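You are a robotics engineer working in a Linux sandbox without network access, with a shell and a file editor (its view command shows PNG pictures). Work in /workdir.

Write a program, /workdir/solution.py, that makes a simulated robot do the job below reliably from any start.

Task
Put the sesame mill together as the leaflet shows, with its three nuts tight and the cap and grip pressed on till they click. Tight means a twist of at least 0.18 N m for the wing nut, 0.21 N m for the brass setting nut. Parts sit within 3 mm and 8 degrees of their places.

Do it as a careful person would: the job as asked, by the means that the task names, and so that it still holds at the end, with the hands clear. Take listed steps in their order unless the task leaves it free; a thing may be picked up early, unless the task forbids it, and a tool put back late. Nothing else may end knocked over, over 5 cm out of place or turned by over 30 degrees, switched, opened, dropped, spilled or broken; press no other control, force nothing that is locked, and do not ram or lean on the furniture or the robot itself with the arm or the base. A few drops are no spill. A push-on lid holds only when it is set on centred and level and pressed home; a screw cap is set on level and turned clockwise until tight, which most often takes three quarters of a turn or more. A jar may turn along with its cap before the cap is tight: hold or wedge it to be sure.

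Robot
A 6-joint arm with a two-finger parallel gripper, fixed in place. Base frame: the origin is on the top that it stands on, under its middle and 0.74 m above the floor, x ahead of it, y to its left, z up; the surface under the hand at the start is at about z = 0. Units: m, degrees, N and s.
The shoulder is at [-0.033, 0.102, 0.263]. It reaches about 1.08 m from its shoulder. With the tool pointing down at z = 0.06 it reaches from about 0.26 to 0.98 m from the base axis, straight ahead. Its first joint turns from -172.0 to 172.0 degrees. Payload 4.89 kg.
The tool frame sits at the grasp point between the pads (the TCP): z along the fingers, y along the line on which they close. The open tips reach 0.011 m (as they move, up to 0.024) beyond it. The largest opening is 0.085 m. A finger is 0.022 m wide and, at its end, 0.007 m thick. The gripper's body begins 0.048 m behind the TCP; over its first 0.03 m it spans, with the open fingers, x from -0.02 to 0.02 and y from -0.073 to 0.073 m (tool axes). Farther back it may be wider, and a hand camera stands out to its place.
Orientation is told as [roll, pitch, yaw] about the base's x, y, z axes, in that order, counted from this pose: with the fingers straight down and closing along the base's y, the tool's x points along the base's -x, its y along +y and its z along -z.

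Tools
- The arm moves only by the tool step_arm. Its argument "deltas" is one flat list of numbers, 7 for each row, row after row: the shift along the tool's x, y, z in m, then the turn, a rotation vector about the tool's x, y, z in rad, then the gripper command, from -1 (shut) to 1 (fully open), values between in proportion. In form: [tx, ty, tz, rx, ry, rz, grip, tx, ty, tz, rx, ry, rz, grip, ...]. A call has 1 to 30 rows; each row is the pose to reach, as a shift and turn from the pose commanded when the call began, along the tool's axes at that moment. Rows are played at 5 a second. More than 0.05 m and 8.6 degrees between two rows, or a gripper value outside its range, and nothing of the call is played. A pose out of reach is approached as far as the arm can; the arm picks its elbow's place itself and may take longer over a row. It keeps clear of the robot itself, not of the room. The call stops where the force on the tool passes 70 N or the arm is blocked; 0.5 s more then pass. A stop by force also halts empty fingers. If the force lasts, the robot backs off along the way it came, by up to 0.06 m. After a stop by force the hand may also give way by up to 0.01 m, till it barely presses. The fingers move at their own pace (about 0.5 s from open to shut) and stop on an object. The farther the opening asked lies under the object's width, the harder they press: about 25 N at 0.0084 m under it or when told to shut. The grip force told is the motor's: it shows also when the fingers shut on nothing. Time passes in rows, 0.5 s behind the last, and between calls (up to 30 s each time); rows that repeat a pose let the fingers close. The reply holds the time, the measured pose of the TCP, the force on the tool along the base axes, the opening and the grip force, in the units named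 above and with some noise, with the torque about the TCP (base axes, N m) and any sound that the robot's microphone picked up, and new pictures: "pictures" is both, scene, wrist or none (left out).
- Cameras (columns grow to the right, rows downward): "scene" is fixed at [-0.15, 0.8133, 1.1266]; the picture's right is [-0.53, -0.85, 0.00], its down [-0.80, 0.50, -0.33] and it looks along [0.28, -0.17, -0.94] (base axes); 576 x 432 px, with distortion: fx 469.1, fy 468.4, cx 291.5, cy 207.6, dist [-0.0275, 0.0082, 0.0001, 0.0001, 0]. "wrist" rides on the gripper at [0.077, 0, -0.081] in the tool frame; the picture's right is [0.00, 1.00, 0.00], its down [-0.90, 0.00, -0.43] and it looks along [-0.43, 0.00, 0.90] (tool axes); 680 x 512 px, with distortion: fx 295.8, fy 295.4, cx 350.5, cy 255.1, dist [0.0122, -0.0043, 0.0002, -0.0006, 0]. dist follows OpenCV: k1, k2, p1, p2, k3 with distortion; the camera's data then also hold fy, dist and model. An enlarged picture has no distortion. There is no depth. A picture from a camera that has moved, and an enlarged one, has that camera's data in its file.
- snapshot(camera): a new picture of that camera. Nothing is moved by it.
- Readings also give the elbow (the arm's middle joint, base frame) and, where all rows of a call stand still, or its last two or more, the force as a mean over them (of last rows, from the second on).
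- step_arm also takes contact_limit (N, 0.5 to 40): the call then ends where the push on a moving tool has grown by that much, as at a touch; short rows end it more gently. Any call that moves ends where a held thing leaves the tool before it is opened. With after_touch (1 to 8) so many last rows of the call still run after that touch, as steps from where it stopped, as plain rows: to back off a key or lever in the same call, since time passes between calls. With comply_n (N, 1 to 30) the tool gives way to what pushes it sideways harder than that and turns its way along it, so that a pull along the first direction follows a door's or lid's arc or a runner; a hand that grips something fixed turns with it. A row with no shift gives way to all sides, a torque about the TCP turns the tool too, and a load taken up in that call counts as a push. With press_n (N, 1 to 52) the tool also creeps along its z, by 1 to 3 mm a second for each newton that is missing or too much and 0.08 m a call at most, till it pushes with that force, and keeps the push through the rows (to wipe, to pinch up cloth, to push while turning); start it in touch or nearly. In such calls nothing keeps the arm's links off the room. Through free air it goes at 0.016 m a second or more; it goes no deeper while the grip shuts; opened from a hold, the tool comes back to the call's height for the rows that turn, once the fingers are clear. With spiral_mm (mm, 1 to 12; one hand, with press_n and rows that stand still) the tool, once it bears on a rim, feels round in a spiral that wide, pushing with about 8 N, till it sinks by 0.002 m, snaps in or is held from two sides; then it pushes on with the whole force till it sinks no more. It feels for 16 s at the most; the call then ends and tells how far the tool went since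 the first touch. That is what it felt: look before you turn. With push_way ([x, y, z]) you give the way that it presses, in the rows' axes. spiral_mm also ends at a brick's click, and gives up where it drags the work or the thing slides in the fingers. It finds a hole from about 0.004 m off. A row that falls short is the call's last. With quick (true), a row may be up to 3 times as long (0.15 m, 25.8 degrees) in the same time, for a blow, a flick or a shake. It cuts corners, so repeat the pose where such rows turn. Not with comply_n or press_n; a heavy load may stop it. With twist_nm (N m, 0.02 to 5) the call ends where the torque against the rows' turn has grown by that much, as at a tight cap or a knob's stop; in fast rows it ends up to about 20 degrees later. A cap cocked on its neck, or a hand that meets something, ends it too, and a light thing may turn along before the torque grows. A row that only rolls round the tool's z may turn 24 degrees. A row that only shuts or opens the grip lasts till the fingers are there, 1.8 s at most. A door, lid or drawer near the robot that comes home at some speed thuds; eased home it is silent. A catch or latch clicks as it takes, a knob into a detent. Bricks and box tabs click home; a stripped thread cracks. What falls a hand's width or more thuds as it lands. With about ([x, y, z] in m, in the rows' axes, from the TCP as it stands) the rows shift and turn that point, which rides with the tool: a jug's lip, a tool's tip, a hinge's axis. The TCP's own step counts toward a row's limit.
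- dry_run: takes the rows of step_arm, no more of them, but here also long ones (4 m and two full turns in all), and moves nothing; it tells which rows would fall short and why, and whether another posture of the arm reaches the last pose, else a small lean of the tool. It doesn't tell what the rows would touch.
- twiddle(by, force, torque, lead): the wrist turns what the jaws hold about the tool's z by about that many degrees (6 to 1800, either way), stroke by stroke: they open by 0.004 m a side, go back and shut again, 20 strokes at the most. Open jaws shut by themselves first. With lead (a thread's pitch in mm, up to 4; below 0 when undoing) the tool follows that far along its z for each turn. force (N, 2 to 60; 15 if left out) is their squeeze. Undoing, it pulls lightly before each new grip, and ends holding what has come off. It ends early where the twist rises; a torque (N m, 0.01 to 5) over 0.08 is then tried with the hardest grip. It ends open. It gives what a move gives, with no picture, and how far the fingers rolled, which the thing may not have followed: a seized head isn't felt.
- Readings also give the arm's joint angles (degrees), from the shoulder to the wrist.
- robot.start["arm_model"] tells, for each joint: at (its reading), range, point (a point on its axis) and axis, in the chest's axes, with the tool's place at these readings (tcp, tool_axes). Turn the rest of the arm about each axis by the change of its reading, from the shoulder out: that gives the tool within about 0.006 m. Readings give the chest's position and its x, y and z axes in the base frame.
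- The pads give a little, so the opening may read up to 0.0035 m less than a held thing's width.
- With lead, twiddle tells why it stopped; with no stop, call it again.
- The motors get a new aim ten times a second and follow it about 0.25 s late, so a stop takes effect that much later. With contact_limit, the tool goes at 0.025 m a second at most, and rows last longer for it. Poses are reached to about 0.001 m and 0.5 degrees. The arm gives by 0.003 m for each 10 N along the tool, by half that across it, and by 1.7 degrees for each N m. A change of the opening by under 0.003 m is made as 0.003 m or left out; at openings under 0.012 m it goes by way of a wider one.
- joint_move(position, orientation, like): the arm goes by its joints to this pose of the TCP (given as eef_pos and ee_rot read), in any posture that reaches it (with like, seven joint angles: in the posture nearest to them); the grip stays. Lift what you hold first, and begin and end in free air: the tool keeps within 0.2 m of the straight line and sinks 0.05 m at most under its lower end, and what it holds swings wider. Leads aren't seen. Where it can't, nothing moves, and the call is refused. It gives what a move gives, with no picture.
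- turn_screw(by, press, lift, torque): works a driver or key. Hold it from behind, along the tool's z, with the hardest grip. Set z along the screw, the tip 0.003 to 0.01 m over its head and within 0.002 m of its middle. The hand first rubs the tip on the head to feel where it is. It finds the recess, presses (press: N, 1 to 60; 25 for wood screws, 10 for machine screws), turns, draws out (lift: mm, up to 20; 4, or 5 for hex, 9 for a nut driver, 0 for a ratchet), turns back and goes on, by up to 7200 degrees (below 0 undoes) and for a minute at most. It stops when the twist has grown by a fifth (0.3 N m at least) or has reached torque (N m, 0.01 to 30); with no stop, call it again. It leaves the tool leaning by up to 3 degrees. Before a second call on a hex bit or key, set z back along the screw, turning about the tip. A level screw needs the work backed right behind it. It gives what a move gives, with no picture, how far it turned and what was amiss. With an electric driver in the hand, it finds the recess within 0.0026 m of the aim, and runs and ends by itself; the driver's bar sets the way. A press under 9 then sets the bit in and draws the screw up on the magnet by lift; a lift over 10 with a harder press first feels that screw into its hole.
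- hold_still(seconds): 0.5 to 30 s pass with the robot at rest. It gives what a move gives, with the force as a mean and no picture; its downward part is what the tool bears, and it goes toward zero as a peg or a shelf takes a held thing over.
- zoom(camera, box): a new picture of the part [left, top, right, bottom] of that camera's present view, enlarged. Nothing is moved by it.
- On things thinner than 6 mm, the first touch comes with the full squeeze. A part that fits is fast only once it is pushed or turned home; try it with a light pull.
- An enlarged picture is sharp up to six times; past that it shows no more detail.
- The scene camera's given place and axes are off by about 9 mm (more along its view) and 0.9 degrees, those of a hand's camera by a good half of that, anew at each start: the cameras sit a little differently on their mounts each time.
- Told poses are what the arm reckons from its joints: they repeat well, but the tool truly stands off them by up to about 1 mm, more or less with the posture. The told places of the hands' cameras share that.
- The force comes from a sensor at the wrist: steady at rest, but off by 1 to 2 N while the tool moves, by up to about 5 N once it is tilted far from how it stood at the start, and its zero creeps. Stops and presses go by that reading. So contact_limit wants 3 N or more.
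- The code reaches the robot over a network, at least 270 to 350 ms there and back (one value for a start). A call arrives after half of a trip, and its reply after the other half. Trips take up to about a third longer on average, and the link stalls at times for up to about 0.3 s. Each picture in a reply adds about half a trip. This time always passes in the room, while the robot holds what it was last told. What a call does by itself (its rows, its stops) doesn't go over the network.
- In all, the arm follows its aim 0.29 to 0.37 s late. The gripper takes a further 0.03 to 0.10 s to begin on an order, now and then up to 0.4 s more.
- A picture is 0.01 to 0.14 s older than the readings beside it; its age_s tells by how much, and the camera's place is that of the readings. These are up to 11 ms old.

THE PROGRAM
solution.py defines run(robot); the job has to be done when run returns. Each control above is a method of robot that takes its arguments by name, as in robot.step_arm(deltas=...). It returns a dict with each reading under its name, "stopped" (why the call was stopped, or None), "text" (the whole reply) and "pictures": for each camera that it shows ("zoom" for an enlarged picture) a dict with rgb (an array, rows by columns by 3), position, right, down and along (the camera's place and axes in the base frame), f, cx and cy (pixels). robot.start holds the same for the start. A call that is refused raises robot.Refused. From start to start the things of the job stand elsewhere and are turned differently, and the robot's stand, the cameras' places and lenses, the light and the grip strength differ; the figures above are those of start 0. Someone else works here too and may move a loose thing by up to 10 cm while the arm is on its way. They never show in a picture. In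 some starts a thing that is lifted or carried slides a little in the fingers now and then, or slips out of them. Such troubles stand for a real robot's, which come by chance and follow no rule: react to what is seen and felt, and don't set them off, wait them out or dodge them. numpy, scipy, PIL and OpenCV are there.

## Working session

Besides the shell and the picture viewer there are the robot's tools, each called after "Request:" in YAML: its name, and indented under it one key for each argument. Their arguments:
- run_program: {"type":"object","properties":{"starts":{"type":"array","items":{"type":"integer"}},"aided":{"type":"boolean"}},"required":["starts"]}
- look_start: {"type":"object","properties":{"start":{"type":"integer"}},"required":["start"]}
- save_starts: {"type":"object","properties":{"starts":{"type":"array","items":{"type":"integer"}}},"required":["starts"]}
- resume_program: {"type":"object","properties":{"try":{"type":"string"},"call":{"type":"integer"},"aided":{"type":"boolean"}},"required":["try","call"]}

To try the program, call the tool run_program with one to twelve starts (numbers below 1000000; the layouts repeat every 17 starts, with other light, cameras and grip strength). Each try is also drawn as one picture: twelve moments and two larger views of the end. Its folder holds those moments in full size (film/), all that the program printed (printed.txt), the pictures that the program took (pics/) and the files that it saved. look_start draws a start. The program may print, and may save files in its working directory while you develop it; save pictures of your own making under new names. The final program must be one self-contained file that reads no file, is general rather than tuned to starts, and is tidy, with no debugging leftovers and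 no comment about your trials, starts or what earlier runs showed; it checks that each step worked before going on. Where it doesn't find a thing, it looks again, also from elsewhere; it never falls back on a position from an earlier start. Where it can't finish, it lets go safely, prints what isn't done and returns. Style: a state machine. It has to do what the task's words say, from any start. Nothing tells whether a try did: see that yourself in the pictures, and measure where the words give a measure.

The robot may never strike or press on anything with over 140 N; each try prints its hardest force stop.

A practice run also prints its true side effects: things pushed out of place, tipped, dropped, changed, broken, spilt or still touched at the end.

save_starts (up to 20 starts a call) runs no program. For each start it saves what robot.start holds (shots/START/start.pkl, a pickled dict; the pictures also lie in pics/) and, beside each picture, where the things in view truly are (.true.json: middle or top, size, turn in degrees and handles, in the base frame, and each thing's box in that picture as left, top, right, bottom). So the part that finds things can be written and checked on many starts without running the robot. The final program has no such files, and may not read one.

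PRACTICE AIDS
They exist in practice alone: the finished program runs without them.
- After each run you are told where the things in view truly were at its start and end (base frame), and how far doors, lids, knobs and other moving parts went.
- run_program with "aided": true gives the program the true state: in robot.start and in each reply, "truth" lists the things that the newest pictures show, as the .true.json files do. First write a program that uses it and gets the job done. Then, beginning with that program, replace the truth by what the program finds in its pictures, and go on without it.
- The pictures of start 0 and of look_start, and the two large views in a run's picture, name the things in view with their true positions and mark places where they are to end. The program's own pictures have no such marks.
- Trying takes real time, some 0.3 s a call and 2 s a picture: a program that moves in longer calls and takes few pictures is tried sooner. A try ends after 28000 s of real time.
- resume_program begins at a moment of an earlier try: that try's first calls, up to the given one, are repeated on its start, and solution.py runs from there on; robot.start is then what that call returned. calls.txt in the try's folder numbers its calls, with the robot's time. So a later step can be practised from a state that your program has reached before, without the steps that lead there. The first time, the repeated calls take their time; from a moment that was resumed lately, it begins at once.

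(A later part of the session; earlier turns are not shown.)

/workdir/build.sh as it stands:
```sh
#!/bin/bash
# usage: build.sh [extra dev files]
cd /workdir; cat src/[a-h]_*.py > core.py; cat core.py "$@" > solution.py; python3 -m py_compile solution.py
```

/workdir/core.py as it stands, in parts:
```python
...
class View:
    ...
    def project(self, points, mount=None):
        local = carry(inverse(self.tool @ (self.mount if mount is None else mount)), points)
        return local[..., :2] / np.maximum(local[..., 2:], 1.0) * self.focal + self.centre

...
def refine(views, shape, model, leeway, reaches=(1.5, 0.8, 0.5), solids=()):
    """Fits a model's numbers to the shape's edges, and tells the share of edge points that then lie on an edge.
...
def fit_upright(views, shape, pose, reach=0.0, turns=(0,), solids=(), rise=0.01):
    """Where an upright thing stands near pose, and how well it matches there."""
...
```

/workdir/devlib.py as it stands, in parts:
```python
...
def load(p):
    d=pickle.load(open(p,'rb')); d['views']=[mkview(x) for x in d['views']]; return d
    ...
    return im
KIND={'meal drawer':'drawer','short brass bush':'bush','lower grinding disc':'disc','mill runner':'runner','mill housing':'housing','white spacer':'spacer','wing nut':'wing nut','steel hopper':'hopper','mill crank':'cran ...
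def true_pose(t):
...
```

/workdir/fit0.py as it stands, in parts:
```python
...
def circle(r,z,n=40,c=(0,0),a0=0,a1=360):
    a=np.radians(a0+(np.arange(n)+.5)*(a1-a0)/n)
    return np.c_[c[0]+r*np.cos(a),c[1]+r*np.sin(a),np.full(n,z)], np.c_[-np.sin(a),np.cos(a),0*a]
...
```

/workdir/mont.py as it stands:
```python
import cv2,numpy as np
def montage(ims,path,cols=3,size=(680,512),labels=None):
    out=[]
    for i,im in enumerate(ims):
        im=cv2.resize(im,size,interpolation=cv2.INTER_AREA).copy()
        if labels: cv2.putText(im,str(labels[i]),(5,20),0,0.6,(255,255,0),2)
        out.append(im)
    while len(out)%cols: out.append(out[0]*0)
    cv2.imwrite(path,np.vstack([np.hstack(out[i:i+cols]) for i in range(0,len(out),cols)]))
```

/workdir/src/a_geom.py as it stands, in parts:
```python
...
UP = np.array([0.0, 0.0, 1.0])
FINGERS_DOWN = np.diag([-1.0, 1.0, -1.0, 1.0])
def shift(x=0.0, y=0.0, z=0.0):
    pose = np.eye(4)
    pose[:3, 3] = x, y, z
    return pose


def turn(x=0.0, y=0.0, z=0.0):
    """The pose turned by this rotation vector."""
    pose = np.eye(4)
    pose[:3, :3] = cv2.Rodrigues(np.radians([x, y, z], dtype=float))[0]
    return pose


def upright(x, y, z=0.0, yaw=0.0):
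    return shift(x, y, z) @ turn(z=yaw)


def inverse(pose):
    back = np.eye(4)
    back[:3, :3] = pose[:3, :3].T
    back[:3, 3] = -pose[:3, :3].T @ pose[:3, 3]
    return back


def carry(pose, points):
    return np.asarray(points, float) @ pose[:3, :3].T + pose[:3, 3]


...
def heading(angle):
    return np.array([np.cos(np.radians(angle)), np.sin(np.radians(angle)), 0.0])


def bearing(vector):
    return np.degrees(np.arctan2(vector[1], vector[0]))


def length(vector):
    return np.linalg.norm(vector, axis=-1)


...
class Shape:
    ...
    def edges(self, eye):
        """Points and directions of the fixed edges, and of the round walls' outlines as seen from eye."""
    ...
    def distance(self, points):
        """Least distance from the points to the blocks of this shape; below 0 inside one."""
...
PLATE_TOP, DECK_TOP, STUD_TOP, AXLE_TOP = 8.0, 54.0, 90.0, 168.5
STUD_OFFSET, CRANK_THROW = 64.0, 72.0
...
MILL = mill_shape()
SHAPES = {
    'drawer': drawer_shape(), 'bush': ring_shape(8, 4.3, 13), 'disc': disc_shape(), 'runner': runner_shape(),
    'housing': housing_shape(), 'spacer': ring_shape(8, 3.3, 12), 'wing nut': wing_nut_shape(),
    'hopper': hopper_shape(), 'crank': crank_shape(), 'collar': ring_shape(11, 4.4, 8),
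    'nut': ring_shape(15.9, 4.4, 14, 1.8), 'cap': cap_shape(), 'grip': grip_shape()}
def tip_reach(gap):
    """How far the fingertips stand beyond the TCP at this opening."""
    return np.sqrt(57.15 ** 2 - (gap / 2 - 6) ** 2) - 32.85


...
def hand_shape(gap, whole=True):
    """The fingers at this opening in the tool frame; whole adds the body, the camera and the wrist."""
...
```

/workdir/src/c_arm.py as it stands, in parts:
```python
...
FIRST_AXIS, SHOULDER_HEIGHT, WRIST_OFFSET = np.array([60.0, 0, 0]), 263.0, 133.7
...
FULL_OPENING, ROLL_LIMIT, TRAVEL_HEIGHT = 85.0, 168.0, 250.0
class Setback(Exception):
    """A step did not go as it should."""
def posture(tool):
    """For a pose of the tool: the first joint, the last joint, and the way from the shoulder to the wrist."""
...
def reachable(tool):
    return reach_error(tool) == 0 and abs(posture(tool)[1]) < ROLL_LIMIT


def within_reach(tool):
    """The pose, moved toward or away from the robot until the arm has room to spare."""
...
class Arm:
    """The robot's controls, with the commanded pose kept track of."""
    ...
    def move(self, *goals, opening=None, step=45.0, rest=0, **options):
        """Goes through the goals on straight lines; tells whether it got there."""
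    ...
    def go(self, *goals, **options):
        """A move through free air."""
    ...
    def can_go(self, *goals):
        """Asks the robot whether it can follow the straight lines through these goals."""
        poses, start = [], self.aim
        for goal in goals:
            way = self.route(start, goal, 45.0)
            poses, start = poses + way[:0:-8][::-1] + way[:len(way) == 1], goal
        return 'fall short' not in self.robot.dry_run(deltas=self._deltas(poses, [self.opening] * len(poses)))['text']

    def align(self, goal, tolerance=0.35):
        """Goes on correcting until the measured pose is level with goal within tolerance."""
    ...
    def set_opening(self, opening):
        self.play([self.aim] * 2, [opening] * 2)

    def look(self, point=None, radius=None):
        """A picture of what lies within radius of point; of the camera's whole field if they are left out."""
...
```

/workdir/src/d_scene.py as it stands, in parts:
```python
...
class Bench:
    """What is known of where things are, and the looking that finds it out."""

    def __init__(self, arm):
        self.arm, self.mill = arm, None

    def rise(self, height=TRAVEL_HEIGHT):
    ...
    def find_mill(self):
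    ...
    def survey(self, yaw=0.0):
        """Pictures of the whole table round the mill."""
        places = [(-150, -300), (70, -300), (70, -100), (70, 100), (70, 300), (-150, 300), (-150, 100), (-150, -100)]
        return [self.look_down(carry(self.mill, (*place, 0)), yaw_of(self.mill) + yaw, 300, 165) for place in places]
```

View /workdir/tmp/a.png

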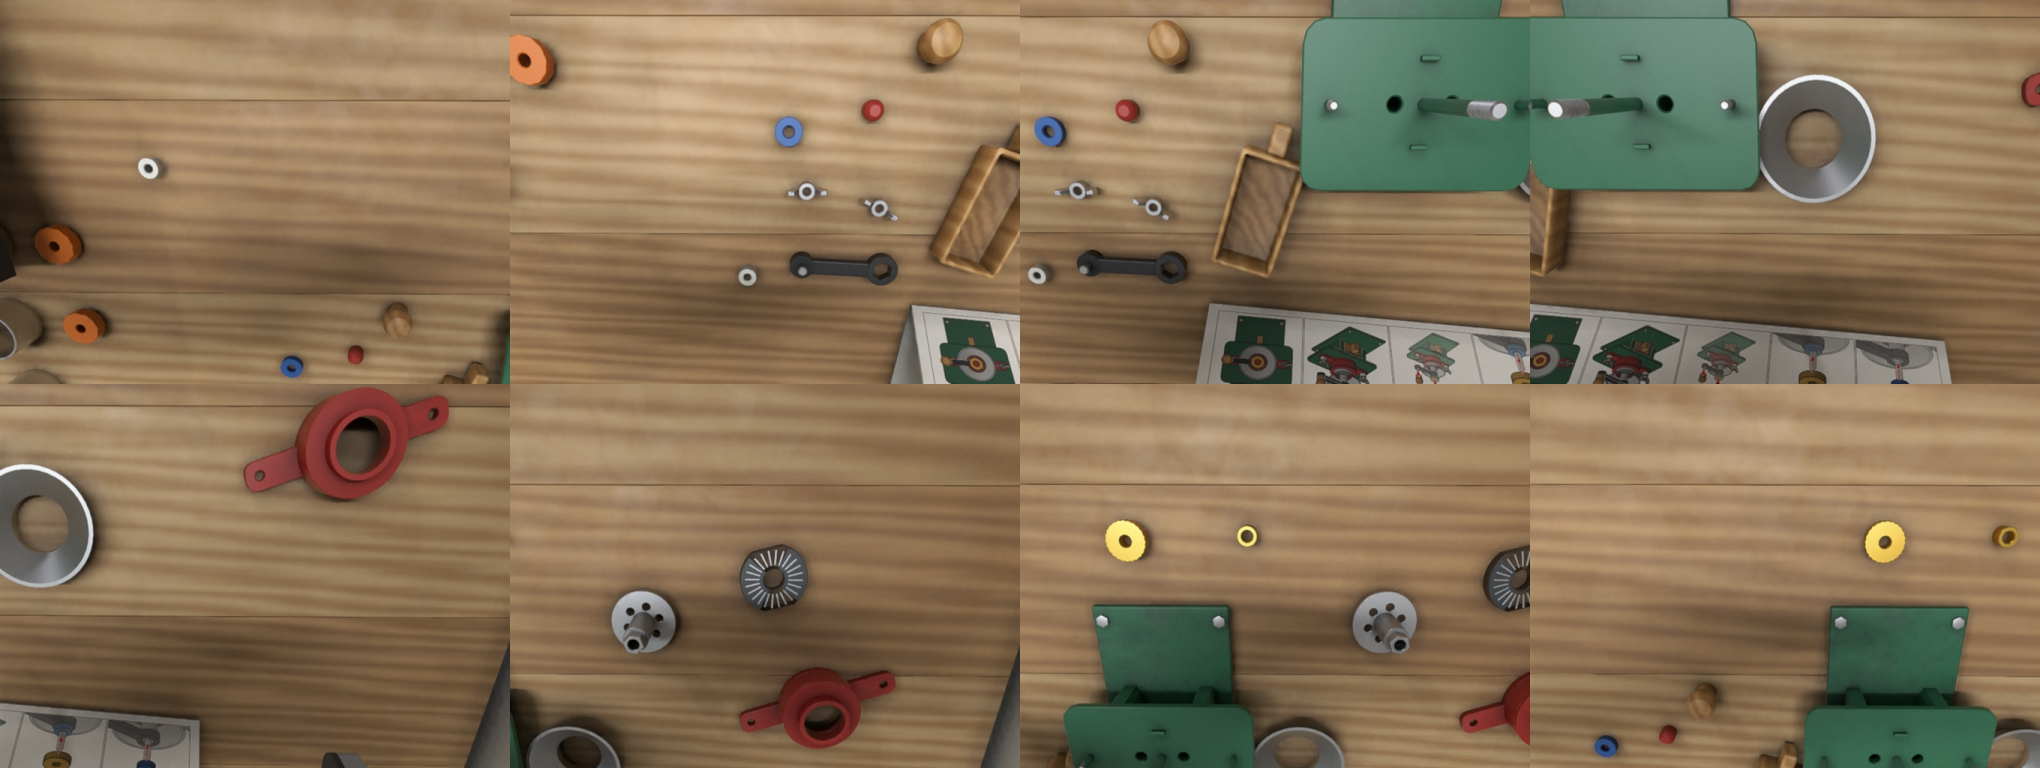

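View /workdir/tmp/b.png

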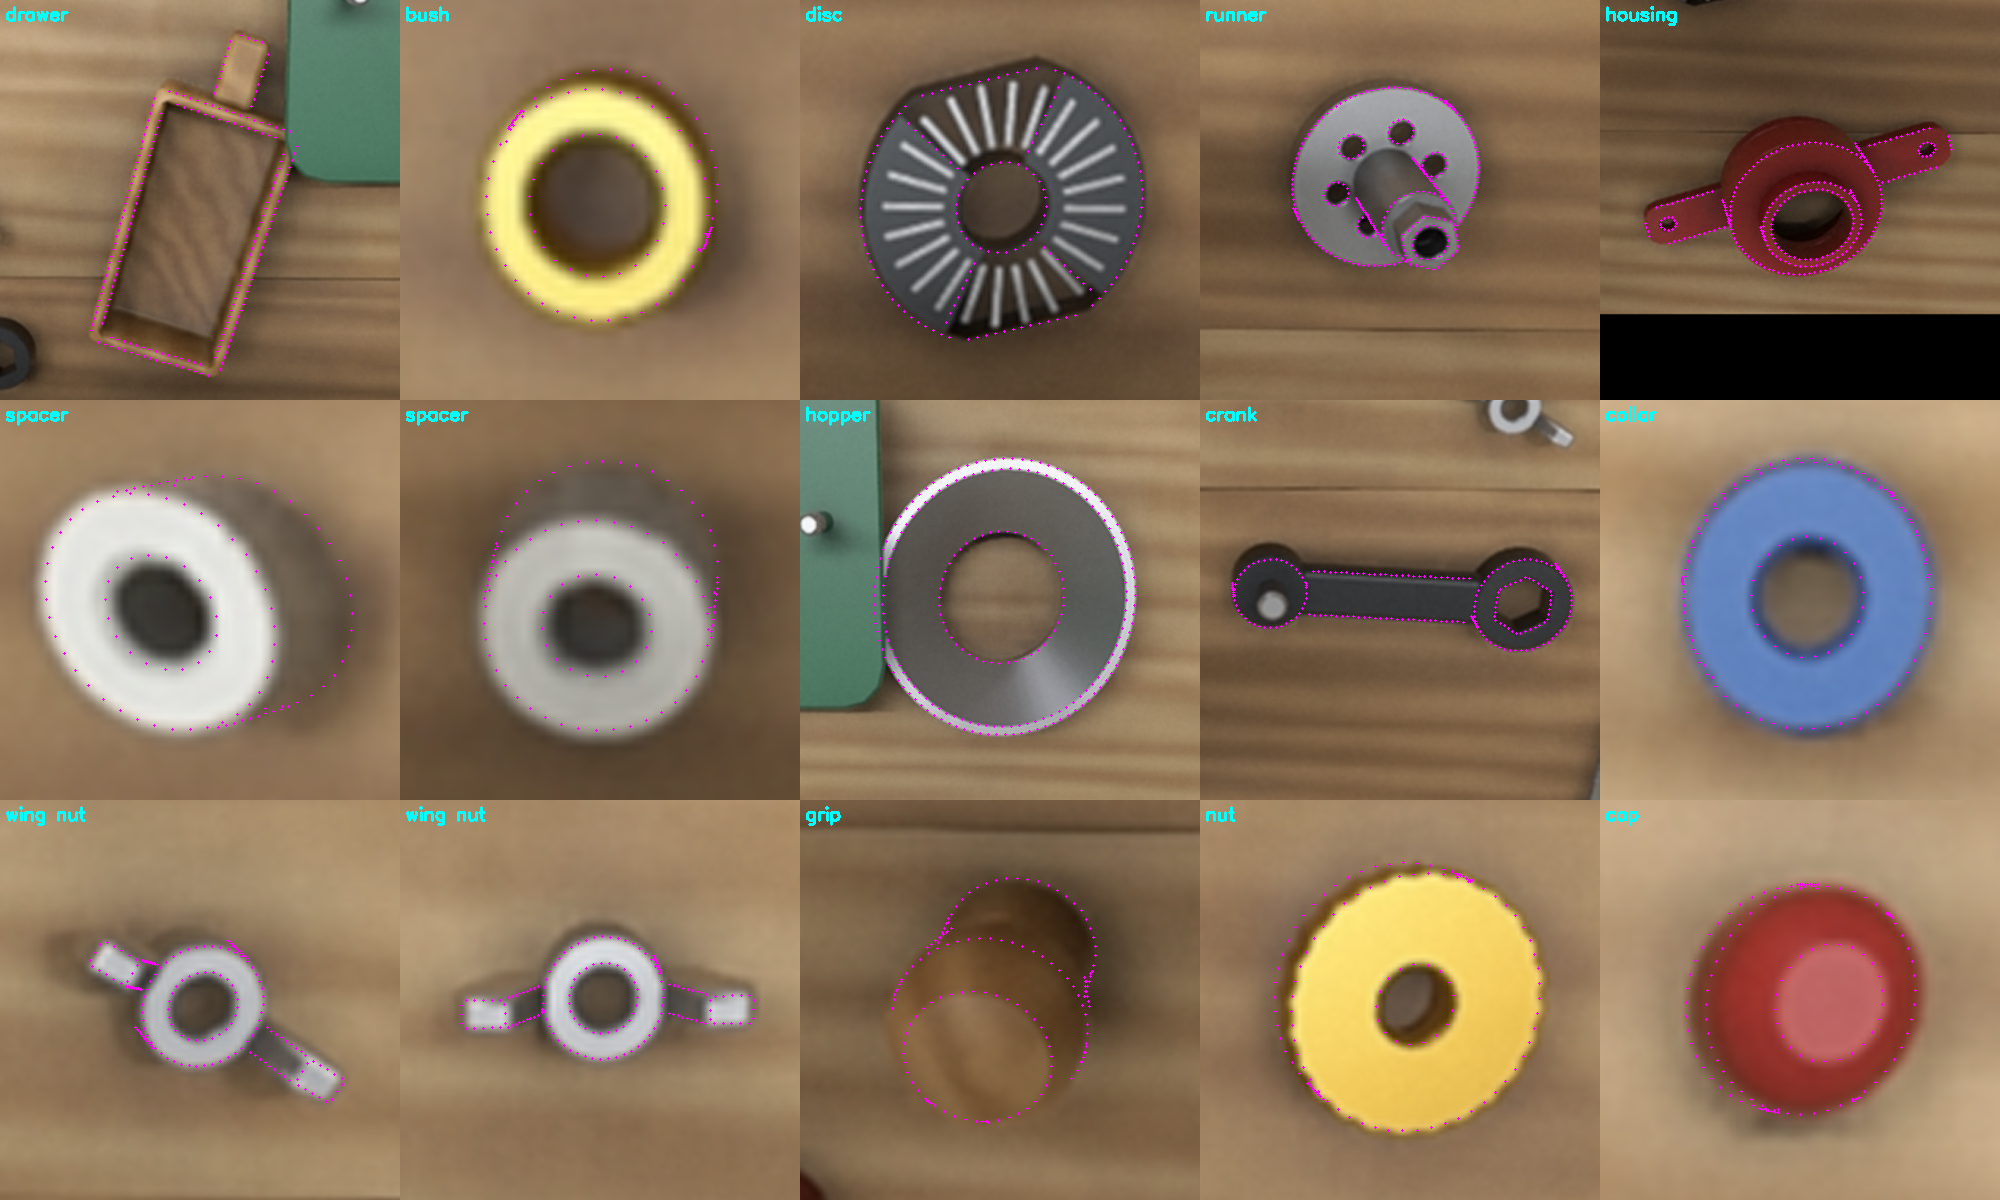

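```bash
cd /workdir; cat > src/e_parts.py <<'E'

# ---------------------------------------------------------------- the parts

ANY_SIDE, BY_THE_SIDES = range(0, 360, 15), (90, 270)
OFF_THE_FLATS = [angle + half for angle in range(-45, 46, 15) for half in (0, 180)]


def outside_holds(floor, sides, leans, spots=(0,)):
    """Fingertip frames for closing on a part from these sides, with no corner of a finger lower than floor.

    A leaning hand has its camera on the upper side. Each frame comes with a cost: earlier leans and spots are better.
    """
    return [(3.0 * rank + 1.5 * place,
             shift(x=spot) @ turn(z=side - 90) @ shift(lean / 7, 0, floor + 9 * np.sin(np.radians(lean)) + lean / 25)
             @ FINGERS_DOWN @ turn(y=lean))
            for rank, lean in enumerate(leans) for place, spot in enumerate(spots) for side in sides]


def wall_holds():
    """Fingertip frames for pinching the hopper's sloping wall."""
    return [(0.0, turn(z=side) @ shift(32, 0, 20) @ turn(y=45) @ turn(z=half) @ FINGERS_DOWN)
            for side in ANY_SIDE for half in (-90, 90)]


# For each kind of part: its width between the pads, and the ways to hold it.
HOLDS = {
    'drawer': (52, outside_holds(12, BY_THE_SIDES, (0, 15), (0, -15, 15, 28))),
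    'bush': (16, outside_holds(1.5, ANY_SIDE, (26,))),
    'disc': (56, outside_holds(1.5, OFF_THE_FLATS, (26,))),
    'runner': (20, outside_holds(35, ANY_SIDE, (0, 20))),
    'housing': (44, outside_holds(32.5, ANY_SIDE, (26,))),
    'spacer': (16, outside_holds(1.5, ANY_SIDE, (0, 15, 26))),
    'wing nut': (14, outside_holds(2, BY_THE_SIDES, (0,))),
    'hopper': (2, wall_holds()),
    'crank': (14, outside_holds(1.5, BY_THE_SIDES, (0, 15), (32, 42))),
    'collar': (22, outside_holds(1.3, ANY_SIDE, (0, 15))),
    'nut': (32, outside_holds(2.5, ANY_SIDE, (0,))),
    'cap': (16, outside_holds(1.5, ANY_SIDE, (0, 15))),
    'grip': (27, outside_holds(14, ANY_SIDE, (0, 15)))}


class Part:
    """One part: where it belongs in the mill's frame, and where it is now in the base frame."""

    def __init__(self, name, kind, seat, entry):
        self.name, self.kind, self.seat = name, kind, seat
        self.entry = entry  # height of its foot where it first meets the mill
        self.shape, (self.width, self.holds) = SHAPES[kind], HOLDS[kind]
        self.pose, self.fitted, self.tries = None, False, 0

    @property
    def opening(self):
        return self.width + 14

    def middle(self, pose=None):
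        return carry(self.pose if pose is None else pose, np.mean(self.shape.bounds, 0))

    @property
    def radius(self):
        return length(np.subtract(*self.shape.bounds)) / 2


def leaflet_order():
    left, right = shift(y=STUD_OFFSET), shift(y=-STUD_OFFSET)
    return [
        Part('drawer', 'drawer', shift(z=PLATE_TOP), PLATE_TOP),
        Part('brass bush', 'bush', shift(z=DECK_TOP), AXLE_TOP),
        Part('lower disc', 'disc', upright(0, 0, DECK_TOP, 90), AXLE_TOP),
        Part('runner', 'runner', upright(0, 0, 67, 90), AXLE_TOP),
        Part('housing', 'housing', upright(0, 0, DECK_TOP, 90), AXLE_TOP),
        Part('first spacer', 'spacer', right @ shift(z=62), STUD_TOP),
        Part('second spacer', 'spacer', left @ shift(z=62), STUD_TOP),
        Part('first wing nut', 'wing nut', right @ shift(z=74), STUD_TOP),
        Part('second wing nut', 'wing nut', left @ shift(z=74), STUD_TOP),
        Part('hopper', 'hopper', shift(z=85), AXLE_TOP),
        Part('crank', 'crank', upright(0, 0, 121, -90), AXLE_TOP),
        Part('blue collar', 'collar', shift(z=134), AXLE_TOP),
        Part('brass setting nut', 'nut', shift(z=142), AXLE_TOP),
        Part('axle cap', 'cap', shift(z=158), AXLE_TOP),
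        Part('crank grip', 'grip', shift(0, -CRANK_THROW, 133), 145.0)]
E
cat > src/f_hand.py <<'E'

# ---------------------------------------------------------------- picking and placing

SHUT, HOVER = 0.0, 55.0


def raised(pose, height):
    return shift(z=height) @ pose


def clearance(tool, gap, cloud):
    return hand_shape(round(gap)).distance(carry(inverse(tool), cloud))


def twins(pose, shape):
    """The poses in which a part looks the same as in this one."""
    return [pose @ turn(z=angle) for angle in range(0, 360, shape.period or 15)]


class Hand:
    """Takes parts up and brings them to their places."""

    def __init__(self, arm, bench):
        self.arm, self.bench = arm, bench
        self.held = None  # the held part's pose in the tool frame

    def way(self, start, goal):
        """Waypoints from one pose in free air to another, over everything on the table."""
        def climb(pose):
            reach = length((pose[:3, 3] - FIRST_AXIS)[:2])
            inward = heading(bearing(pose[:3, 3] - FIRST_AXIS)) * (np.clip(reach, 500, 720) - reach)
            return [within_reach(raised(pose, max(115 - pose[2, 3], 0))),
                    shift(*inward) @ raised(pose, max(TRAVEL_HEIGHT - pose[2, 3], 0))]

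        return [*climb(start), *climb(goal)[::-1], goal]

    def travel(self, goal, **options):
        self.arm.go(*self.way(self.arm.aim, goal), rest=2, **options)

    def room(self, tool, gap, cloud, heights=(0, 20, 45)):
        """How clear the hand stays on its way down to this pose; below 0 where it can't get there."""
        if not (reachable(tool) and reachable(raised(tool, HOVER)) and abs(posture(tool)[1]) < ROLL_LIMIT - 6):
            return -1.0
        near = cloud[length(cloud[:, :2] - tool[:2, 3]) < 290]
        return min(clearance(raised(tool, height), gap, near) for height in heights)

    def seating(self, part, held, seats):
        """Of these poses for the held part, the one that leaves the hand most room, and that room."""
        cloud = self.bench.cloud(but=part)

        def merit(seat):
            tool = seat @ inverse(held)
            room = self.room(tool, part.opening, cloud)
            return min(room, 8) - abs(posture(tool)[1]) / 200, room

        seat = max(seats, key=merit)
        return seat, merit(seat)[1]

    def plan_hold(self, part, seats):
        """The best tool pose, in the part's frame, for taking it up and for setting it on one of the seats."""
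        cloud, ranked = self.bench.cloud(but=part), []
        for cost, tips in part.holds:
            hold = tips @ shift(z=-tip_reach(part.width))
            room = self.room(part.pose @ hold, part.opening, cloud)
            if room > 0.5:
                ranked.append((cost - min(room, 12) + abs(posture(part.pose @ hold)[1]) / 100, len(ranked), hold))
        for _, _, hold in sorted(ranked)[:12]:
            tool = part.pose @ hold
            if (self.seating(part, inverse(hold), seats(hold))[1] > 0.5
                    and self.arm.can_go(*self.way(self.arm.aim, self.approach(part, tool)[0]), tool)):
                return hold
        return None

    @staticmethod
    def approach(part, tool):
        """Poses from over a part down to the hold; the hopper's wall is met along its slope."""
        near = tool @ shift(z=-22) if part.kind == 'hopper' else raised(tool, 15)
        return [raised(near, HOVER - 15), near, tool]

    def pick(self, part, hold):
        """Takes the part up after a last look at it; tells whether it was still there."""
        arm = self.arm
        self.travel(self.approach(part, part.pose @ hold)[0], opening=part.opening)
        if not self.bench.confirm(part):
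            return False
        over, near, tool = self.approach(part, part.pose @ hold)
        arm.go(over)
        if not arm.move(near, step=8, contact_limit=6, rest=1):
            raise Setback(f'the fingers met something over the {part.name}')
        arm.align(near)
        if not arm.move(tool @ inverse(near) @ arm.aim, step=5, contact_limit=6, rest=1):
            raise Setback(f'the fingers met something beside the {part.name}')
        self.held = inverse(arm.pose) @ part.pose
        self.held[1, 3] = inverse(hold)[1, 3]
        arm.set_opening(SHUT)
        if not self.holds(part):
            raise Setback(f'the {part.name} is not between the pads')
        arm.go(raised(arm.aim, 15), step=8)
        return True

    def holds(self, part):
        return part.width - 4 < self.arm.gap < part.width + 1.5

    def inspect(self, part):
        """Looks how the part sits between the pads."""
        pose = self.arm.pose @ self.held
        view = self.arm.look(part.middle(pose), part.radius + 6)
        pose, across = view.tool @ self.held, view.tool[:3, 1]
        along = np.cross(across, UP)
        along /= length(along)
        pivot = carry(view.tool, (0, 0, tip_reach(part.width) - 4))

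        def model(n):
            tilted = shift(*pivot) @ turn(*(across * n[3] + UP * n[4])) @ shift(*-pivot)
            return shift(*(along * n[0] + across * n[1] + UP * n[2])) @ tilted @ pose, None

        numbers, share = refine([view], part.shape, model, (1.0, 0.3, 0.1, 0.3, 1.0 if part.shape.period else 0.01))
        DEBUG('inspect', part, view, pose, model(numbers)[0], numbers, share)
        self.held = inverse(view.tool) @ model(numbers)[0]
        return share

    def bring(self, part, seat, entry):
        """Carries the part to just over entry, the height of its foot, and lines it up with seat."""
        over = raised(seat, entry + 5 - seat[2, 3])
        self.travel(over @ inverse(self.held))
        self.inspect(part)
        self.arm.align(over @ inverse(self.held))

    def gap_over(self, seat):
        return (self.arm.pose @ self.held)[2, 3] - seat[2, 3]

    def lower(self, seat, limit=7):
        """Lowers the held part toward seat till it bears; tells how far over seat it then is."""
        self.arm.move(raised(self.arm.aim, -self.gap_over(seat) - 3), step=5, contact_limit=limit, rest=1)
        return self.gap_over(seat)

    def release(self, part, height):
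        """Lets go and rises till the TCP is this high."""
        self.arm.set_opening(part.opening)
        self.held = None
        away = self.approach(part, self.arm.aim)[1]
        self.arm.go(away, step=8)
        self.arm.go(raised(away, max(height - away[2, 3], 0)), step=25, rest=2)
E
python3 - <<'E'
s=open('/workdir/src/d_scene.py').read()
s=s.replace('''    def __init__(self, arm):
        self.arm, self.mill = arm, None
''','''    def __init__(self, arm, parts):
        self.arm, self.parts, self.mill = arm, parts, None

    def solids(self, but=None):
        return [(MILL, self.mill)] + [(part.shape, part.pose) for part in self.parts
                                      if part is not but and part.pose is not None]

    def cloud(self, but=None):
        """Points on all that the hand must not touch, with the leaflet's slope behind the mill."""
        slope = [(195 + 0.65 * z, y, z) for y in range(-300, 301, 15) for z in range(0, 271, 15)]
        return np.vstack([carry(self.mill, slope)] + [carry(pose, shape.cloud) for shape, pose in self.solids(but)])

    def confirm(self, part):
        """Measures a loose part from near by; tells whether it stands about where it was."""
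        view = self.arm.look(part.middle(), part.radius + 12)
        turns = (-4, 0, 4) if part.shape.period else (0,)
        pose, share = fit_upright([view], part.shape, part.pose, 6, turns, self.solids(but=part))
        DEBUG('confirm', part, view, part.pose, pose, (pose - part.pose)[:3, 3], share)
        if share > 0.5:
            part.pose = pose
        return share > 0.5
''')
open('/workdir/src/d_scene.py','w').write(s)
E
cat > dev_base.py <<'E'

import pickle, time, os, json
np.set_printoptions(suppress=True,precision=2,linewidth=170)
KIND={'meal drawer':'drawer','short brass bush':'bush','lower grinding disc':'disc','mill runner':'runner','mill housing':'housing','white spacer':'spacer','wing nut':'wing nut','steel hopper':'hopper','mill crank':'crank','blue collar':'collar','brass setting nut':'nut','axle cap':'cap','crank grip':'grip'}
def true_pose(t):
    k=KIND[t['name']]; c=np.array(t['centre'])*1000; p=upright(c[0],c[1],0,t['yaw'])
    if k=='drawer': p=p@turn(z=90)@shift(x=12)
    if k=='crank': p=p@shift(x=-34.3)
    return k,p
def vdump(v): return dict(rgb=v.rgb,gap=v.gap,mount=v.mount,focal=v.focal,centre=v.centre,tool=v.tool)
LOG=[]; QUIET=[False]
def overlay(view,shape,poses):
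    im=view.rgb[...,::-1].copy()
    for po,col in zip(poses,((0,255,255),(255,0,255))):
        p,n=view.edges(shape,po)
        for q in view.project(carry(po,p)): cv2.circle(im,(int(round(q[0])),int(round(q[1]))),1,col,-1)
    return im
def DEBUG(tag,part,view,before,after,numbers,share):
    if not QUIET[0]: print(' ',tag,part.name,np.round(numbers,2),round(share,2))
    name='d%03d_%s_%s'%(len(LOG),tag,part.kind.replace(' ',''))
    LOG.append(name); cv2.imwrite(name+'.jpg',overlay(view,part.shape,(before,after)))
    pickle.dump(dict(view=vdump(view),kind=part.kind,before=before,after=after,tag=tag),open(name+'.pkl','wb'))
class Rb:
    def __init__(s,robot,n=0): s.r=robot; s.n=n; s.truth={}; s.f=open('replies.txt','w')
    def __getattr__(s,name):
        a=getattr(s.r,name)
        if not callable(a) or name=='Refused': return a
        def f(**k):
            r=a(**k); s.n+=1
            s.f.write('%d %s %s\n   %s\n'%(s.n,name,{x:(y if x!='deltas' else len(y)//7) for x,y in k.items()},r['text'].replace('\n',' | ')[:900])); s.f.flush()
            for t in r.get('truth') or []:
                key=t['name']
                if key in('white spacer','wing nut'):
                    old=[k for k in s.truth if k.startswith(key)]
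                    near=[k for k in old if length(np.subtract(s.truth[k]['centre'],t['centre']))<.004]
                    key=near[0] if near else key+str(len(old))
                s.truth[key]=t
            return r
        return f
def save(tag,rb,arm,bench,hand):
    pickle.dump(dict(n=rb.n,aim=arm.aim,pose=arm.pose,gap=arm.gap,opening=arm.opening,mount=arm.mount,mill=bench.mill,held=hand.held,parts=[(p.pose,p.fitted,p.seat) for p in bench.parts]),open('state_%s.pkl'%tag.replace(' ','_'),'wb'))
    print('STATE',tag,'call',rb.n)
def restore(robot,path):
    d=pickle.load(open('/workdir/runs/'+path,'rb')); rb=Rb(robot,d['n'])
    arm=Arm.__new__(Arm); arm.robot=rb; arm.aim,arm.pose,arm.gap,arm.opening,arm.mount=d['aim'],d['pose'],d['gap'],d['opening'],d['mount']
    bench=Bench(arm,leaflet_order()); bench.mill=d['mill']; hand=Hand(arm,bench); hand.held=d['held']
    for p,(po,f,se) in zip(bench.parts,d['parts']): p.pose,p.fitted,p.seat=po,f,se
    return rb,arm,bench,hand
def fresh(robot):
    rb=Rb(robot); arm=Arm(rb); bench=Bench(arm,leaflet_order()); hand=Hand(arm,bench)
    bench.find_mill(); bench.survey()
    for t in rb.truth.values():
        if t['name'] in KIND:
            k,p=true_pose(t); next(x for x in bench.parts if x.kind==k and x.pose is None).pose=p
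    return rb,arm,bench,hand
def state(arm,bench,tag=''):
    print('  ',tag,'tcp',carry(inverse(bench.mill),arm.pose[:3,3]),'gap',round(arm.gap,1),'F',arm.force,'T',arm.torque,arm.stopped)
E
cat > dev_x.py <<'E'
def put(hand,part):
    bench,arm=hand.bench,hand.arm; M=bench.mill
    seats=lambda hold: twins(M@part.seat,part.shape)
    hold=hand.plan_hold(part,seats); hand.pick(part,hold); state(arm,bench,'picked')
    seat,room=hand.seating(part,hand.held,seats(hold)); hand.bring(part,seat,part.entry)
    left=hand.lower(seat); state(arm,bench,'lowered, left %.1f room %.1f'%(left,room))
    hand.release(part,215); part.pose=seat; part.fitted=True
    v=arm.look(part.middle(),part.radius+10); p,sh=fit_upright([v],part.shape,seat,0,(0,),bench.solids(but=part),rise=3); DEBUG('seated',part,v,seat,p,(p-seat)[:3,3],sh)
def run(robot):
    rb,arm,bench,hand=fresh(robot); save('surveyed',rb,arm,bench,hand); M=bench.mill
    part=bench.parts[0]
    seats=lambda hold:[M@shift(-74-hold[0,3],0,PLATE_TOP)]
    hold=hand.plan_hold(part,seats); hand.pick(part,hold); state(arm,bench,'picked')
    seat=seats(hold)[0]; out=M@shift(-106,0,PLATE_TOP)
    hand.bring(part,out,PLATE_TOP+15)
    arm.move(raised(arm.aim,-18.5),step=5,contact_limit=6,rest=1); state(arm,bench,'down')
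    arm.move(seat@inverse(out)@arm.aim,step=5,contact_limit=8,rest=1); state(arm,bench,'in')
    print(hand.lower(seat,4)); hand.release(part,130)
    x=carry(inverse(M),seat[:3,3])[0]
    push=lambda x: M@shift(x-48-10.3,0,PLATE_TOP+17)@turn(z=0)@FINGERS_DOWN@turn(y=-20)@shift(z=-tip_reach(22))
    hand.travel(raised(push(x-6),50),opening=22); arm.move(push(x-6),step=5,contact_limit=6); state(arm,bench,'behind')
    arm.move(push(6),step=5,contact_limit=10); state(arm,bench,'pushed'); print('home x',carry(inverse(M),(arm.pose@inverse(push(0))@M)[:3,3]))
    arm.go(push(-30),raised(push(-30),60),step=15,rest=2)
    part.pose=M@part.seat; part.fitted=True
    v=arm.look(carry(M,(-55,0,30)),50); p,sh=fit_upright([v],part.shape,part.pose,5,(0,),bench.solids(but=part)); DEBUG('seated',part,v,part.pose,p,(p-part.pose)[:3,3],sh)
    save('drawer',rb,arm,bench,hand)
    for part in bench.parts[1:7]:
        put(hand,part); save(part.name,rb,arm,bench,hand)
E
./build.sh dev_base.py dev_x.py
```

```text
(no output)
```

Request:
run_program:
  starts: [4]
  aided: true

```text
start 4: the program crashed; ended at 231 s after 112 calls; force stops 0; side effects: none; picture: runs/013_start4/film.png
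truly, at the start (base frame, m): meal drawer middle [0.322, 0.489, 0.017], turned -108.0 degrees; short brass bush middle [0.067, 0.678, 0.007], turned -90.0 degrees; lower grinding disc middle [0.101, 0.906, 0.006], turned -76.0 degrees; mill runner middle [0.138, 0.795, 0.033], turned -73.0 degrees; mill housing middle [0.219, 0.954, 0.022], turned -71.0 degrees; white spacer middle [0.079, 0.22, 0.006], turned -56.0 degrees; white spacer middle [0.394, 0.284, 0.006], turned -96.0 degrees; steel hopper middle [0.277, 0.722, 0.016], turned -88.0 degrees; mill crank middle [0.386, 0.37, 0.012], turned -93.0 degrees; blue collar middle [0.272, 0.319, 0.004], turned -128.0 degrees; wing nut middle [0.331, 0.397, 0.01], turned -118.0 degrees; wing nut middle [0.318, 0.335, 0.01], turned -89.0 degrees; crank grip middle [0.212, 0.425, 0.018], turned -98.0 degrees; brass setting nut middle [0.071, 0.58, 0.007], turned -77.0 degrees; axle cap middle [0.256, 0.384, 0.008], turned -77.0 degrees
truly, at the end (base frame, m): meal drawer middle [0.176, 0.601, 0.025], turned -91.0 degrees; lower grinding disc middle [0.25, 0.6, 0.06], turned 89.0 degrees; mill runner middle [0.078, 0.757, 0.033], turned -74.0 degrees; mill housing middle [0.219, 0.954, 0.022], turned -71.0 degrees; steel hopper middle [0.277, 0.722, 0.016], turned -88.0 degrees; crank grip middle [0.212, 0.425, 0.018], turned -98.0 degrees; brass setting nut middle [0.07, 0.58, 0.007], turned -76.0 degrees; mill leaflet middle [0.54, 0.638, 0.133], turned -95.0 degrees
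nged by as much as was asked; the commanded pose now lies on the row's line, as far along as the tool got
   pushed tcp [-143.52    0.17   63.2 ] gap 22.1 F [ 0.1 -0.5 -0.2] T [ 0.12 -0.04  0.05] stopped in row 3: the force on the tool changed by as much as was asked; the commanded pose now lies on the row's line, as far along as the tool got
home x [-76.91   0.14  15.69]
  seated drawer [2.19 0.93 0.  ] 0.42
STATE drawer call 65
  confirm brass bush [-0.18  0.31 -0.  ] 0.75
   picked tcp [-179.35   92.02   43.4 ] gap 15.1 F [ 1.6 -0.1 -1.3] T [-0.04  0.19 -0.11] None
  inspect brass bush [-0.37 -0.18 -0.01 -0.17  0.  ] 0.81
   lowered, left 0.3 room 3.2 tcp [-0.35 15.46 82.8 ] gap 15.1 F [ 1.1 -0.6 -0.2] T [ 0.08  0.11 -0.04] stopped in row 26: the force on the tool changed by as much as was asked; the commanded pose now lies on the row's line, as far along as the tool got
  seated brass bush [-0.21  0.88 -2.51] 0.86
STATE brass bush call 85
  confirm lower disc [-0.57 -0.06 -0.  ] 0.77
   picked tcp [-162.94  305.34   39.2 ] gap 55.2 F [ 0.3 -0.8 -2.2] T [0.13 0.03 0.06] None
  inspect lower disc [-0.71 -0.1   0.01  0.35 -0.2 ] 0.88
   lowered, left 0.3 room 4.8 tcp [12.68 -3.42 78.6 ] gap 55.2 F [-0.3  2.  -0.9] T [-0.29 -0.12  0.1 ] stopped in row 26: the force on the tool changed by as much as was asked; the commanded pose now lies on the row's line, as far along as the tool got
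  seated lower disc [ 0.16  0.16 -2.59] 0.93
STATE lower disc call 109
  confirm runner [1.8  5.31 0.  ] 0.03
   picked tcp [-113.89  194.61  114.6 ] gap 33.6 F [-0.4 -0.4  0.1] T [ 0.06 -0.08  0.01] None
Traceback (most recent call last):
  File "solution.py", line 1168, in run
    put(hand,part); save(part.name,rb,arm,bench,hand)
    ~~~^^^^^^^^^^^
  File "solution.py", line 1145, in put
    seat,room=hand.seating(part,hand.held,seats(hold)); hand.bring(part,seat,part.entry)
              ~~~~~~~~~~~~^^^^^^^^^^^^^^^^^^^^^^^^^^^^
  File "solution.py", line 996, in seating
    seat = max(seats, key=merit)
  File "solution.py", line 992, in merit
    tool = seat @ inverse(held)
                  ~~~~~~~^^^^^^
  File "solution.py", line 37, in inverse
    back[:3, :3] = pose[:3, :3].T
                   ~~~~^^^^^^^^
TypeError: 'NoneType' object is not subscriptable
```

```bash
cd /workdir; head -14 runs/013_start4/printed.txt | cut -c1-250; cat > sheet.py <<'E'
import sys,glob,cv2,os
from mont import montage
fs=[f for a in sys.argv[2:] for f in sorted(glob.glob(a))]
c=int(sys.argv[1]); w=min(680,2000//c)
montage([cv2.imread(f) for f in fs],'tmp/a.png',c,(w,w*512//680),[os.path.basename(f)[:-4] for f in fs])
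E
python3 sheet.py 4 'runs/013_start4/d0*.jpg'; grep -A1 -E "^(5[0-9]|6[0-5]) " runs/013_start4/replies.txt | cut -c1-420
```

```text
STATE surveyed call 35
  confirm drawer [ 0.01 -0.53  0.01] 0.59
   picked tcp [  83.13 -115.53   45.2 ] gap 52.1 F [ 0.7  0.1 -4.2] T [-0.14 -0.15 -0.04] None
  inspect drawer [ 0.26  0.06 -0.05 -0.17  0.58] 0.34
   down tcp [-106.42   -0.08   47.5 ] gap 52.1 F [ 0.2  0.2 -0.2] T [-0.02  0.01  0.01] stopped in row 5: the force on the tool changed by as much as was asked; the commanded pose now lies on the row's line, as far along as the tool got
   in tcp [-98.72  -0.07  49.4 ] gap 52.1 F [-1.2 -0.5  0.6] T [-0.01  0.05  0.04] stopped in row 4: the force on the tool changed by as much as was asked; the commanded pose now lies on the row's line, as far along as the tool got
8.455996187997865
   behind tcp [-147.32   -0.24   62.6 ] gap 22.1 F [-0.7 -0.3  0.3] T [0.07 0.01 0.04] stopped in row 10: the force on the tool changed by as much as was asked; the commanded pose now lies on the row's line, as far along as the tool got
   pushed tcp [-143.52    0.17   63.2 ] gap 22.1 F [ 0.1 -0.5 -0.2] T [ 0.12 -0.04  0.05] stopped in row 3: the force on the tool changed by as much as was asked; the commanded pose now lies on the row's line, as far along as the tool got
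home x [-76.91   0.14  15.69]
  seated drawer [2.19 0.93 0.  ] 0.42
STATE drawer call 65
  confirm brass bush [-0.18  0.31 -0.  ] 0.75
   picked tcp [-179.35   92.02   43.4 ] gap 15.1 F [ 1.6 -0.1 -1.3] T [-0.04  0.19 -0.11] None
50 zoom {'camera': 'wrist', 'box': [90, 110, 595, 490]}
   1.36 times; it has an f, cx and cy of its own
51 step_arm {'deltas': 2}
   time: 109.8 | eef_pos: [0.1447, 0.6005, 0.0603] | ee_rot: [0.1, -0.1, -0.7] | contact_force: [2.6, -0.2, 5.9] | torque: [0.08, 0.24, 0.01] | finger_gap: 0.0521 | gripper_force: 29.7 | joint angles: [69.3, 35.5, 0.0, 106.0, 141.6, 90.1, 69.9] | elbow: [0.141, 0.233, 0.6091] | joints allow a turn about the tool's z of: [100.0, -240.0] | chest position: [0.0001, 0.0002, 0.263] | chest axes: [[1.0, 0.0, 0.0], [0.0, 1.
52 step_arm {'deltas': 2}
   time: 111.1 | eef_pos: [0.1447, 0.6005, 0.0602] | ee_rot: [0.1, -0.1, -0.7] | contact_force: [2.2, 0.4, 5.5] | torque: [0.02, 0.22, 0.0] | finger_gap: 0.0521 | gripper_force: 29.5 | joint angles: [69.3, 35.5, 0.0, 106.0, 141.6, 90.1, 69.9] | elbow: [0.141, 0.233, 0.6091] | joints allow a turn about the tool's z of: [100.0, -240.0] | chest position: [0.0001, 0.0002, 0.263] | chest axes: [[1.0, 0.0, 0.0], [0.0, 1.0,
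53 step_arm {'deltas': 2}
   time: 112.5 | eef_pos: [0.1432, 0.5999, 0.0601] | ee_rot: [0.1, -0.2, -0.7] | contact_force: [1.7, 0.2, 4.2] | torque: [0.06, 0.19, -0.01] | finger_gap: 0.0521 | gripper_force: 30.3 | joint angles: [69.4, 35.5, 0.0, 106.1, 141.7, 90.2, 70.1] | elbow: [0.14, 0.2331, 0.6091] | joints allow a turn about the tool's z of: [100.0, -240.0] | chest position: [0.0001, 0.0002, 0.263] | chest axes: [[1.0, 0.0, 0.0], [0.0, 1.
54 step_arm {'deltas': 2}
   time: 113.9 | eef_pos: [0.1435, 0.5999, 0.0598] | ee_rot: [0.1, 0.1, -0.7] | contact_force: [-0.6, 0.4, 3.8] | torque: [0.02, 0.29, -0.01] | finger_gap: 0.0521 | gripper_force: 30.1 | joint angles: [69.3, 35.5, 0.0, 106.1, 141.6, 89.9, 69.9] | elbow: [0.141, 0.2332, 0.609] | joints allow a turn about the tool's z of: [100.0, -240.0] | chest position: [0.0001, 0.0002, 0.263] | chest axes: [[1.0, 0.0, 0.0], [0.0, 1.
55 step_arm {'deltas': 5, 'contact_limit': 6}
   time: 115.7 | eef_pos: [0.144, 0.6002, 0.0475] | ee_rot: [0.0, -0.1, -0.7] | contact_force: [0.2, 0.2, -0.2] | torque: [-0.02, 0.01, 0.01] | finger_gap: 0.0521 | gripper_force: 29.1 | joint angles: [69.3, 36.9, 0.0, 106.1, 143.1, 90.1, 70.0] | elbow: [0.144, 0.241, 0.603] | joints allow a turn about the tool's z of: [100.0, -240.0] | chest position: [0.0001, 0.0002, 0.263] | chest axes: [[1.0, 0.0, 0.0], [0.0, 1.0
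56 step_arm {'deltas': 8, 'contact_limit': 8}
   time: 117.3 | eef_pos: [0.1517, 0.6002, 0.0494] | ee_rot: [0.1, 0.3, -0.5] | contact_force: [-1.2, -0.5, 0.6] | torque: [-0.01, 0.05, 0.04] | finger_gap: 0.0521 | gripper_force: 29.9 | joint angles: [68.4, 36.8, 0.0, 105.9, 142.7, 89.7, 68.9] | elbow: [0.1471, 0.2392, 0.6032] | joints allow a turn about the tool's z of: [100.0, -240.0] | chest position: [0.0001, 0.0002, 0.263] | chest axes: [[1.0, -0.0001, 0.0], [
57 step_arm {'deltas': 4, 'contact_limit': 4}
   time: 118.7 | eef_pos: [0.1516, 0.6004, 0.0489] | ee_rot: [0.1, 0.1, -0.6] | contact_force: [-0.2, 0.4, -0.5] | torque: [-0.05, -0.05, 0.01] | finger_gap: 0.0521 | gripper_force: 29.7 | joint angles: [68.5, 36.9, 0.0, 105.9, 142.8, 89.8, 69.1] | elbow: [0.147, 0.2399, 0.6031] | joints allow a turn about the tool's z of: [100.0, -240.0] | chest position: [0.0001, 0.0002, 0.263] | chest axes: [[1.0, 0.0, 0.0], [0.0,
58 step_arm {'deltas': 2}
   time: 120.2 | eef_pos: [0.1515, 0.6005, 0.0491] | ee_rot: [0.1, 0.2, -0.6] | contact_force: [-0.5, 0.0, 0.0] | mean force: [-0.41, 0.21, -0.06] | torque: [0.0, -0.09, 0.01] | finger_gap: 0.0661 | gripper_force: 0.1 | joint angles: [68.5, 36.9, 0.0, 105.9, 142.8, 89.8, 69.1] | elbow: [0.147, 0.2399, 0.6031] | joints allow a turn about the tool's z of: [100.0, -240.0] | chest position: [0.0001, 0.0002, 0.263] | ches
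59 step_arm {'deltas': 2}
   time: 121.6 | eef_pos: [0.1516, 0.6002, 0.0639] | ee_rot: [0.1, 0.2, -0.6] | contact_force: [0.0, 0.0, -0.2] | torque: [0.01, 0.0, 0.0] | finger_gap: 0.0661 | gripper_force: 0.1 | joint angles: [68.5, 35.2, 0.0, 105.8, 141.0, 89.8, 69.1] | elbow: [0.1429, 0.2298, 0.6101] | joints allow a turn about the tool's z of: [100.0, -240.0] | chest position: [0.0001, 0.0002, 0.263] | chest axes: [[1.0, 0.0, 0.0], [0.0, 1.0,
60 step_arm {'deltas': 5}
   time: 123.6 | eef_pos: [0.1514, 0.6001, 0.1324] | ee_rot: [0.1, 0.2, -0.6] | contact_force: [-0.2, 0.3, -0.3] | mean force: [-0.2, -0.06, 0.03] | torque: [-0.03, -0.04, -0.01] | finger_gap: 0.0661 | gripper_force: 0.0 | joint angles: [68.5, 28.2, 0.0, 103.9, 132.2, 89.8, 69.1] | elbow: [0.1271, 0.19, 0.637] | joints allow a turn about the tool's z of: [100.0, -240.0] | chest position: [0.0001, 0.0002, 0.263] | che
61 step_arm {'deltas': 13}
   time: 127.6 | eef_pos: [0.1041, 0.6001, 0.0996] | ee_rot: [0.2, -20.1, -0.2] | contact_force: [0.1, -0.7, 0.1] | mean force: [-0.24, -0.62, -0.17] | torque: [0.13, 0.02, 0.07] | finger_gap: 0.0221 | gripper_force: 0.1 | joint angles: [80.8, 33.0, 0.0, 106.6, 143.1, 109.8, 80.4] | elbow: [0.09, 0.2302, 0.619] | joints allow a turn about the tool's z of: [90.0, -250.0] | chest position: [0.0001, 0.0002, 0.263] | che
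62 step_arm {'deltas': 10, 'contact_limit': 6}
   time: 130.3 | eef_pos: [0.1031, 0.6001, 0.0626] | ee_rot: [0.1, -20.0, -0.2] | contact_force: [-0.7, -0.3, 0.3] | torque: [0.07, 0.01, 0.04] | finger_gap: 0.0221 | gripper_force: 0.0 | joint angles: [80.9, 37.1, 0.0, 107.0, 147.5, 109.7, 80.5] | elbow: [0.0942, 0.2542, 0.602] | joints allow a turn about the tool's z of: [90.0, -250.0] | chest position: [0.0001, 0.0002, 0.263] | chest axes: [[1.0, 0.0, 0.0], [0.0, 
63 step_arm {'deltas': 18, 'contact_limit': 10}
   time: 131.8 | eef_pos: [0.1069, 0.6005, 0.0632] | ee_rot: [0.1, -20.1, -0.2] | contact_force: [0.1, -0.5, -0.2] | torque: [0.12, -0.04, 0.05] | finger_gap: 0.0221 | gripper_force: 0.0 | joint angles: [80.6, 37.1, 0.0, 107.0, 147.6, 109.8, 80.1] | elbow: [0.0949, 0.2539, 0.6022] | joints allow a turn about the tool's z of: [90.0, -250.0] | chest position: [0.0001, 0.0002, 0.263] | chest axes: [[1.0, -0.0001, 0.0], 
64 step_arm {'deltas': 10}
   time: 134.8 | eef_pos: [0.1535, 0.6, 0.1081] | ee_rot: [0.2, -20.1, -0.1] | contact_force: [0.0, -0.7, -0.5] | mean force: [-0.26, -0.7, -0.49] | torque: [0.12, -0.03, 0.04] | finger_gap: 0.0224 | gripper_force: 0.1 | joint angles: [76.1, 32.4, 0.0, 106.6, 144.1, 109.5, 75.3] | elbow: [0.1081, 0.2231, 0.622] | joints allow a turn about the tool's z of: [100.0, -250.0] | chest position: [0.0001, 0.0002, 0.263] | ch
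65 zoom {'camera': 'wrist', 'box': [244, 190, 450, 345]}
   3.31 times; it has an f, cx and cy of its own
```

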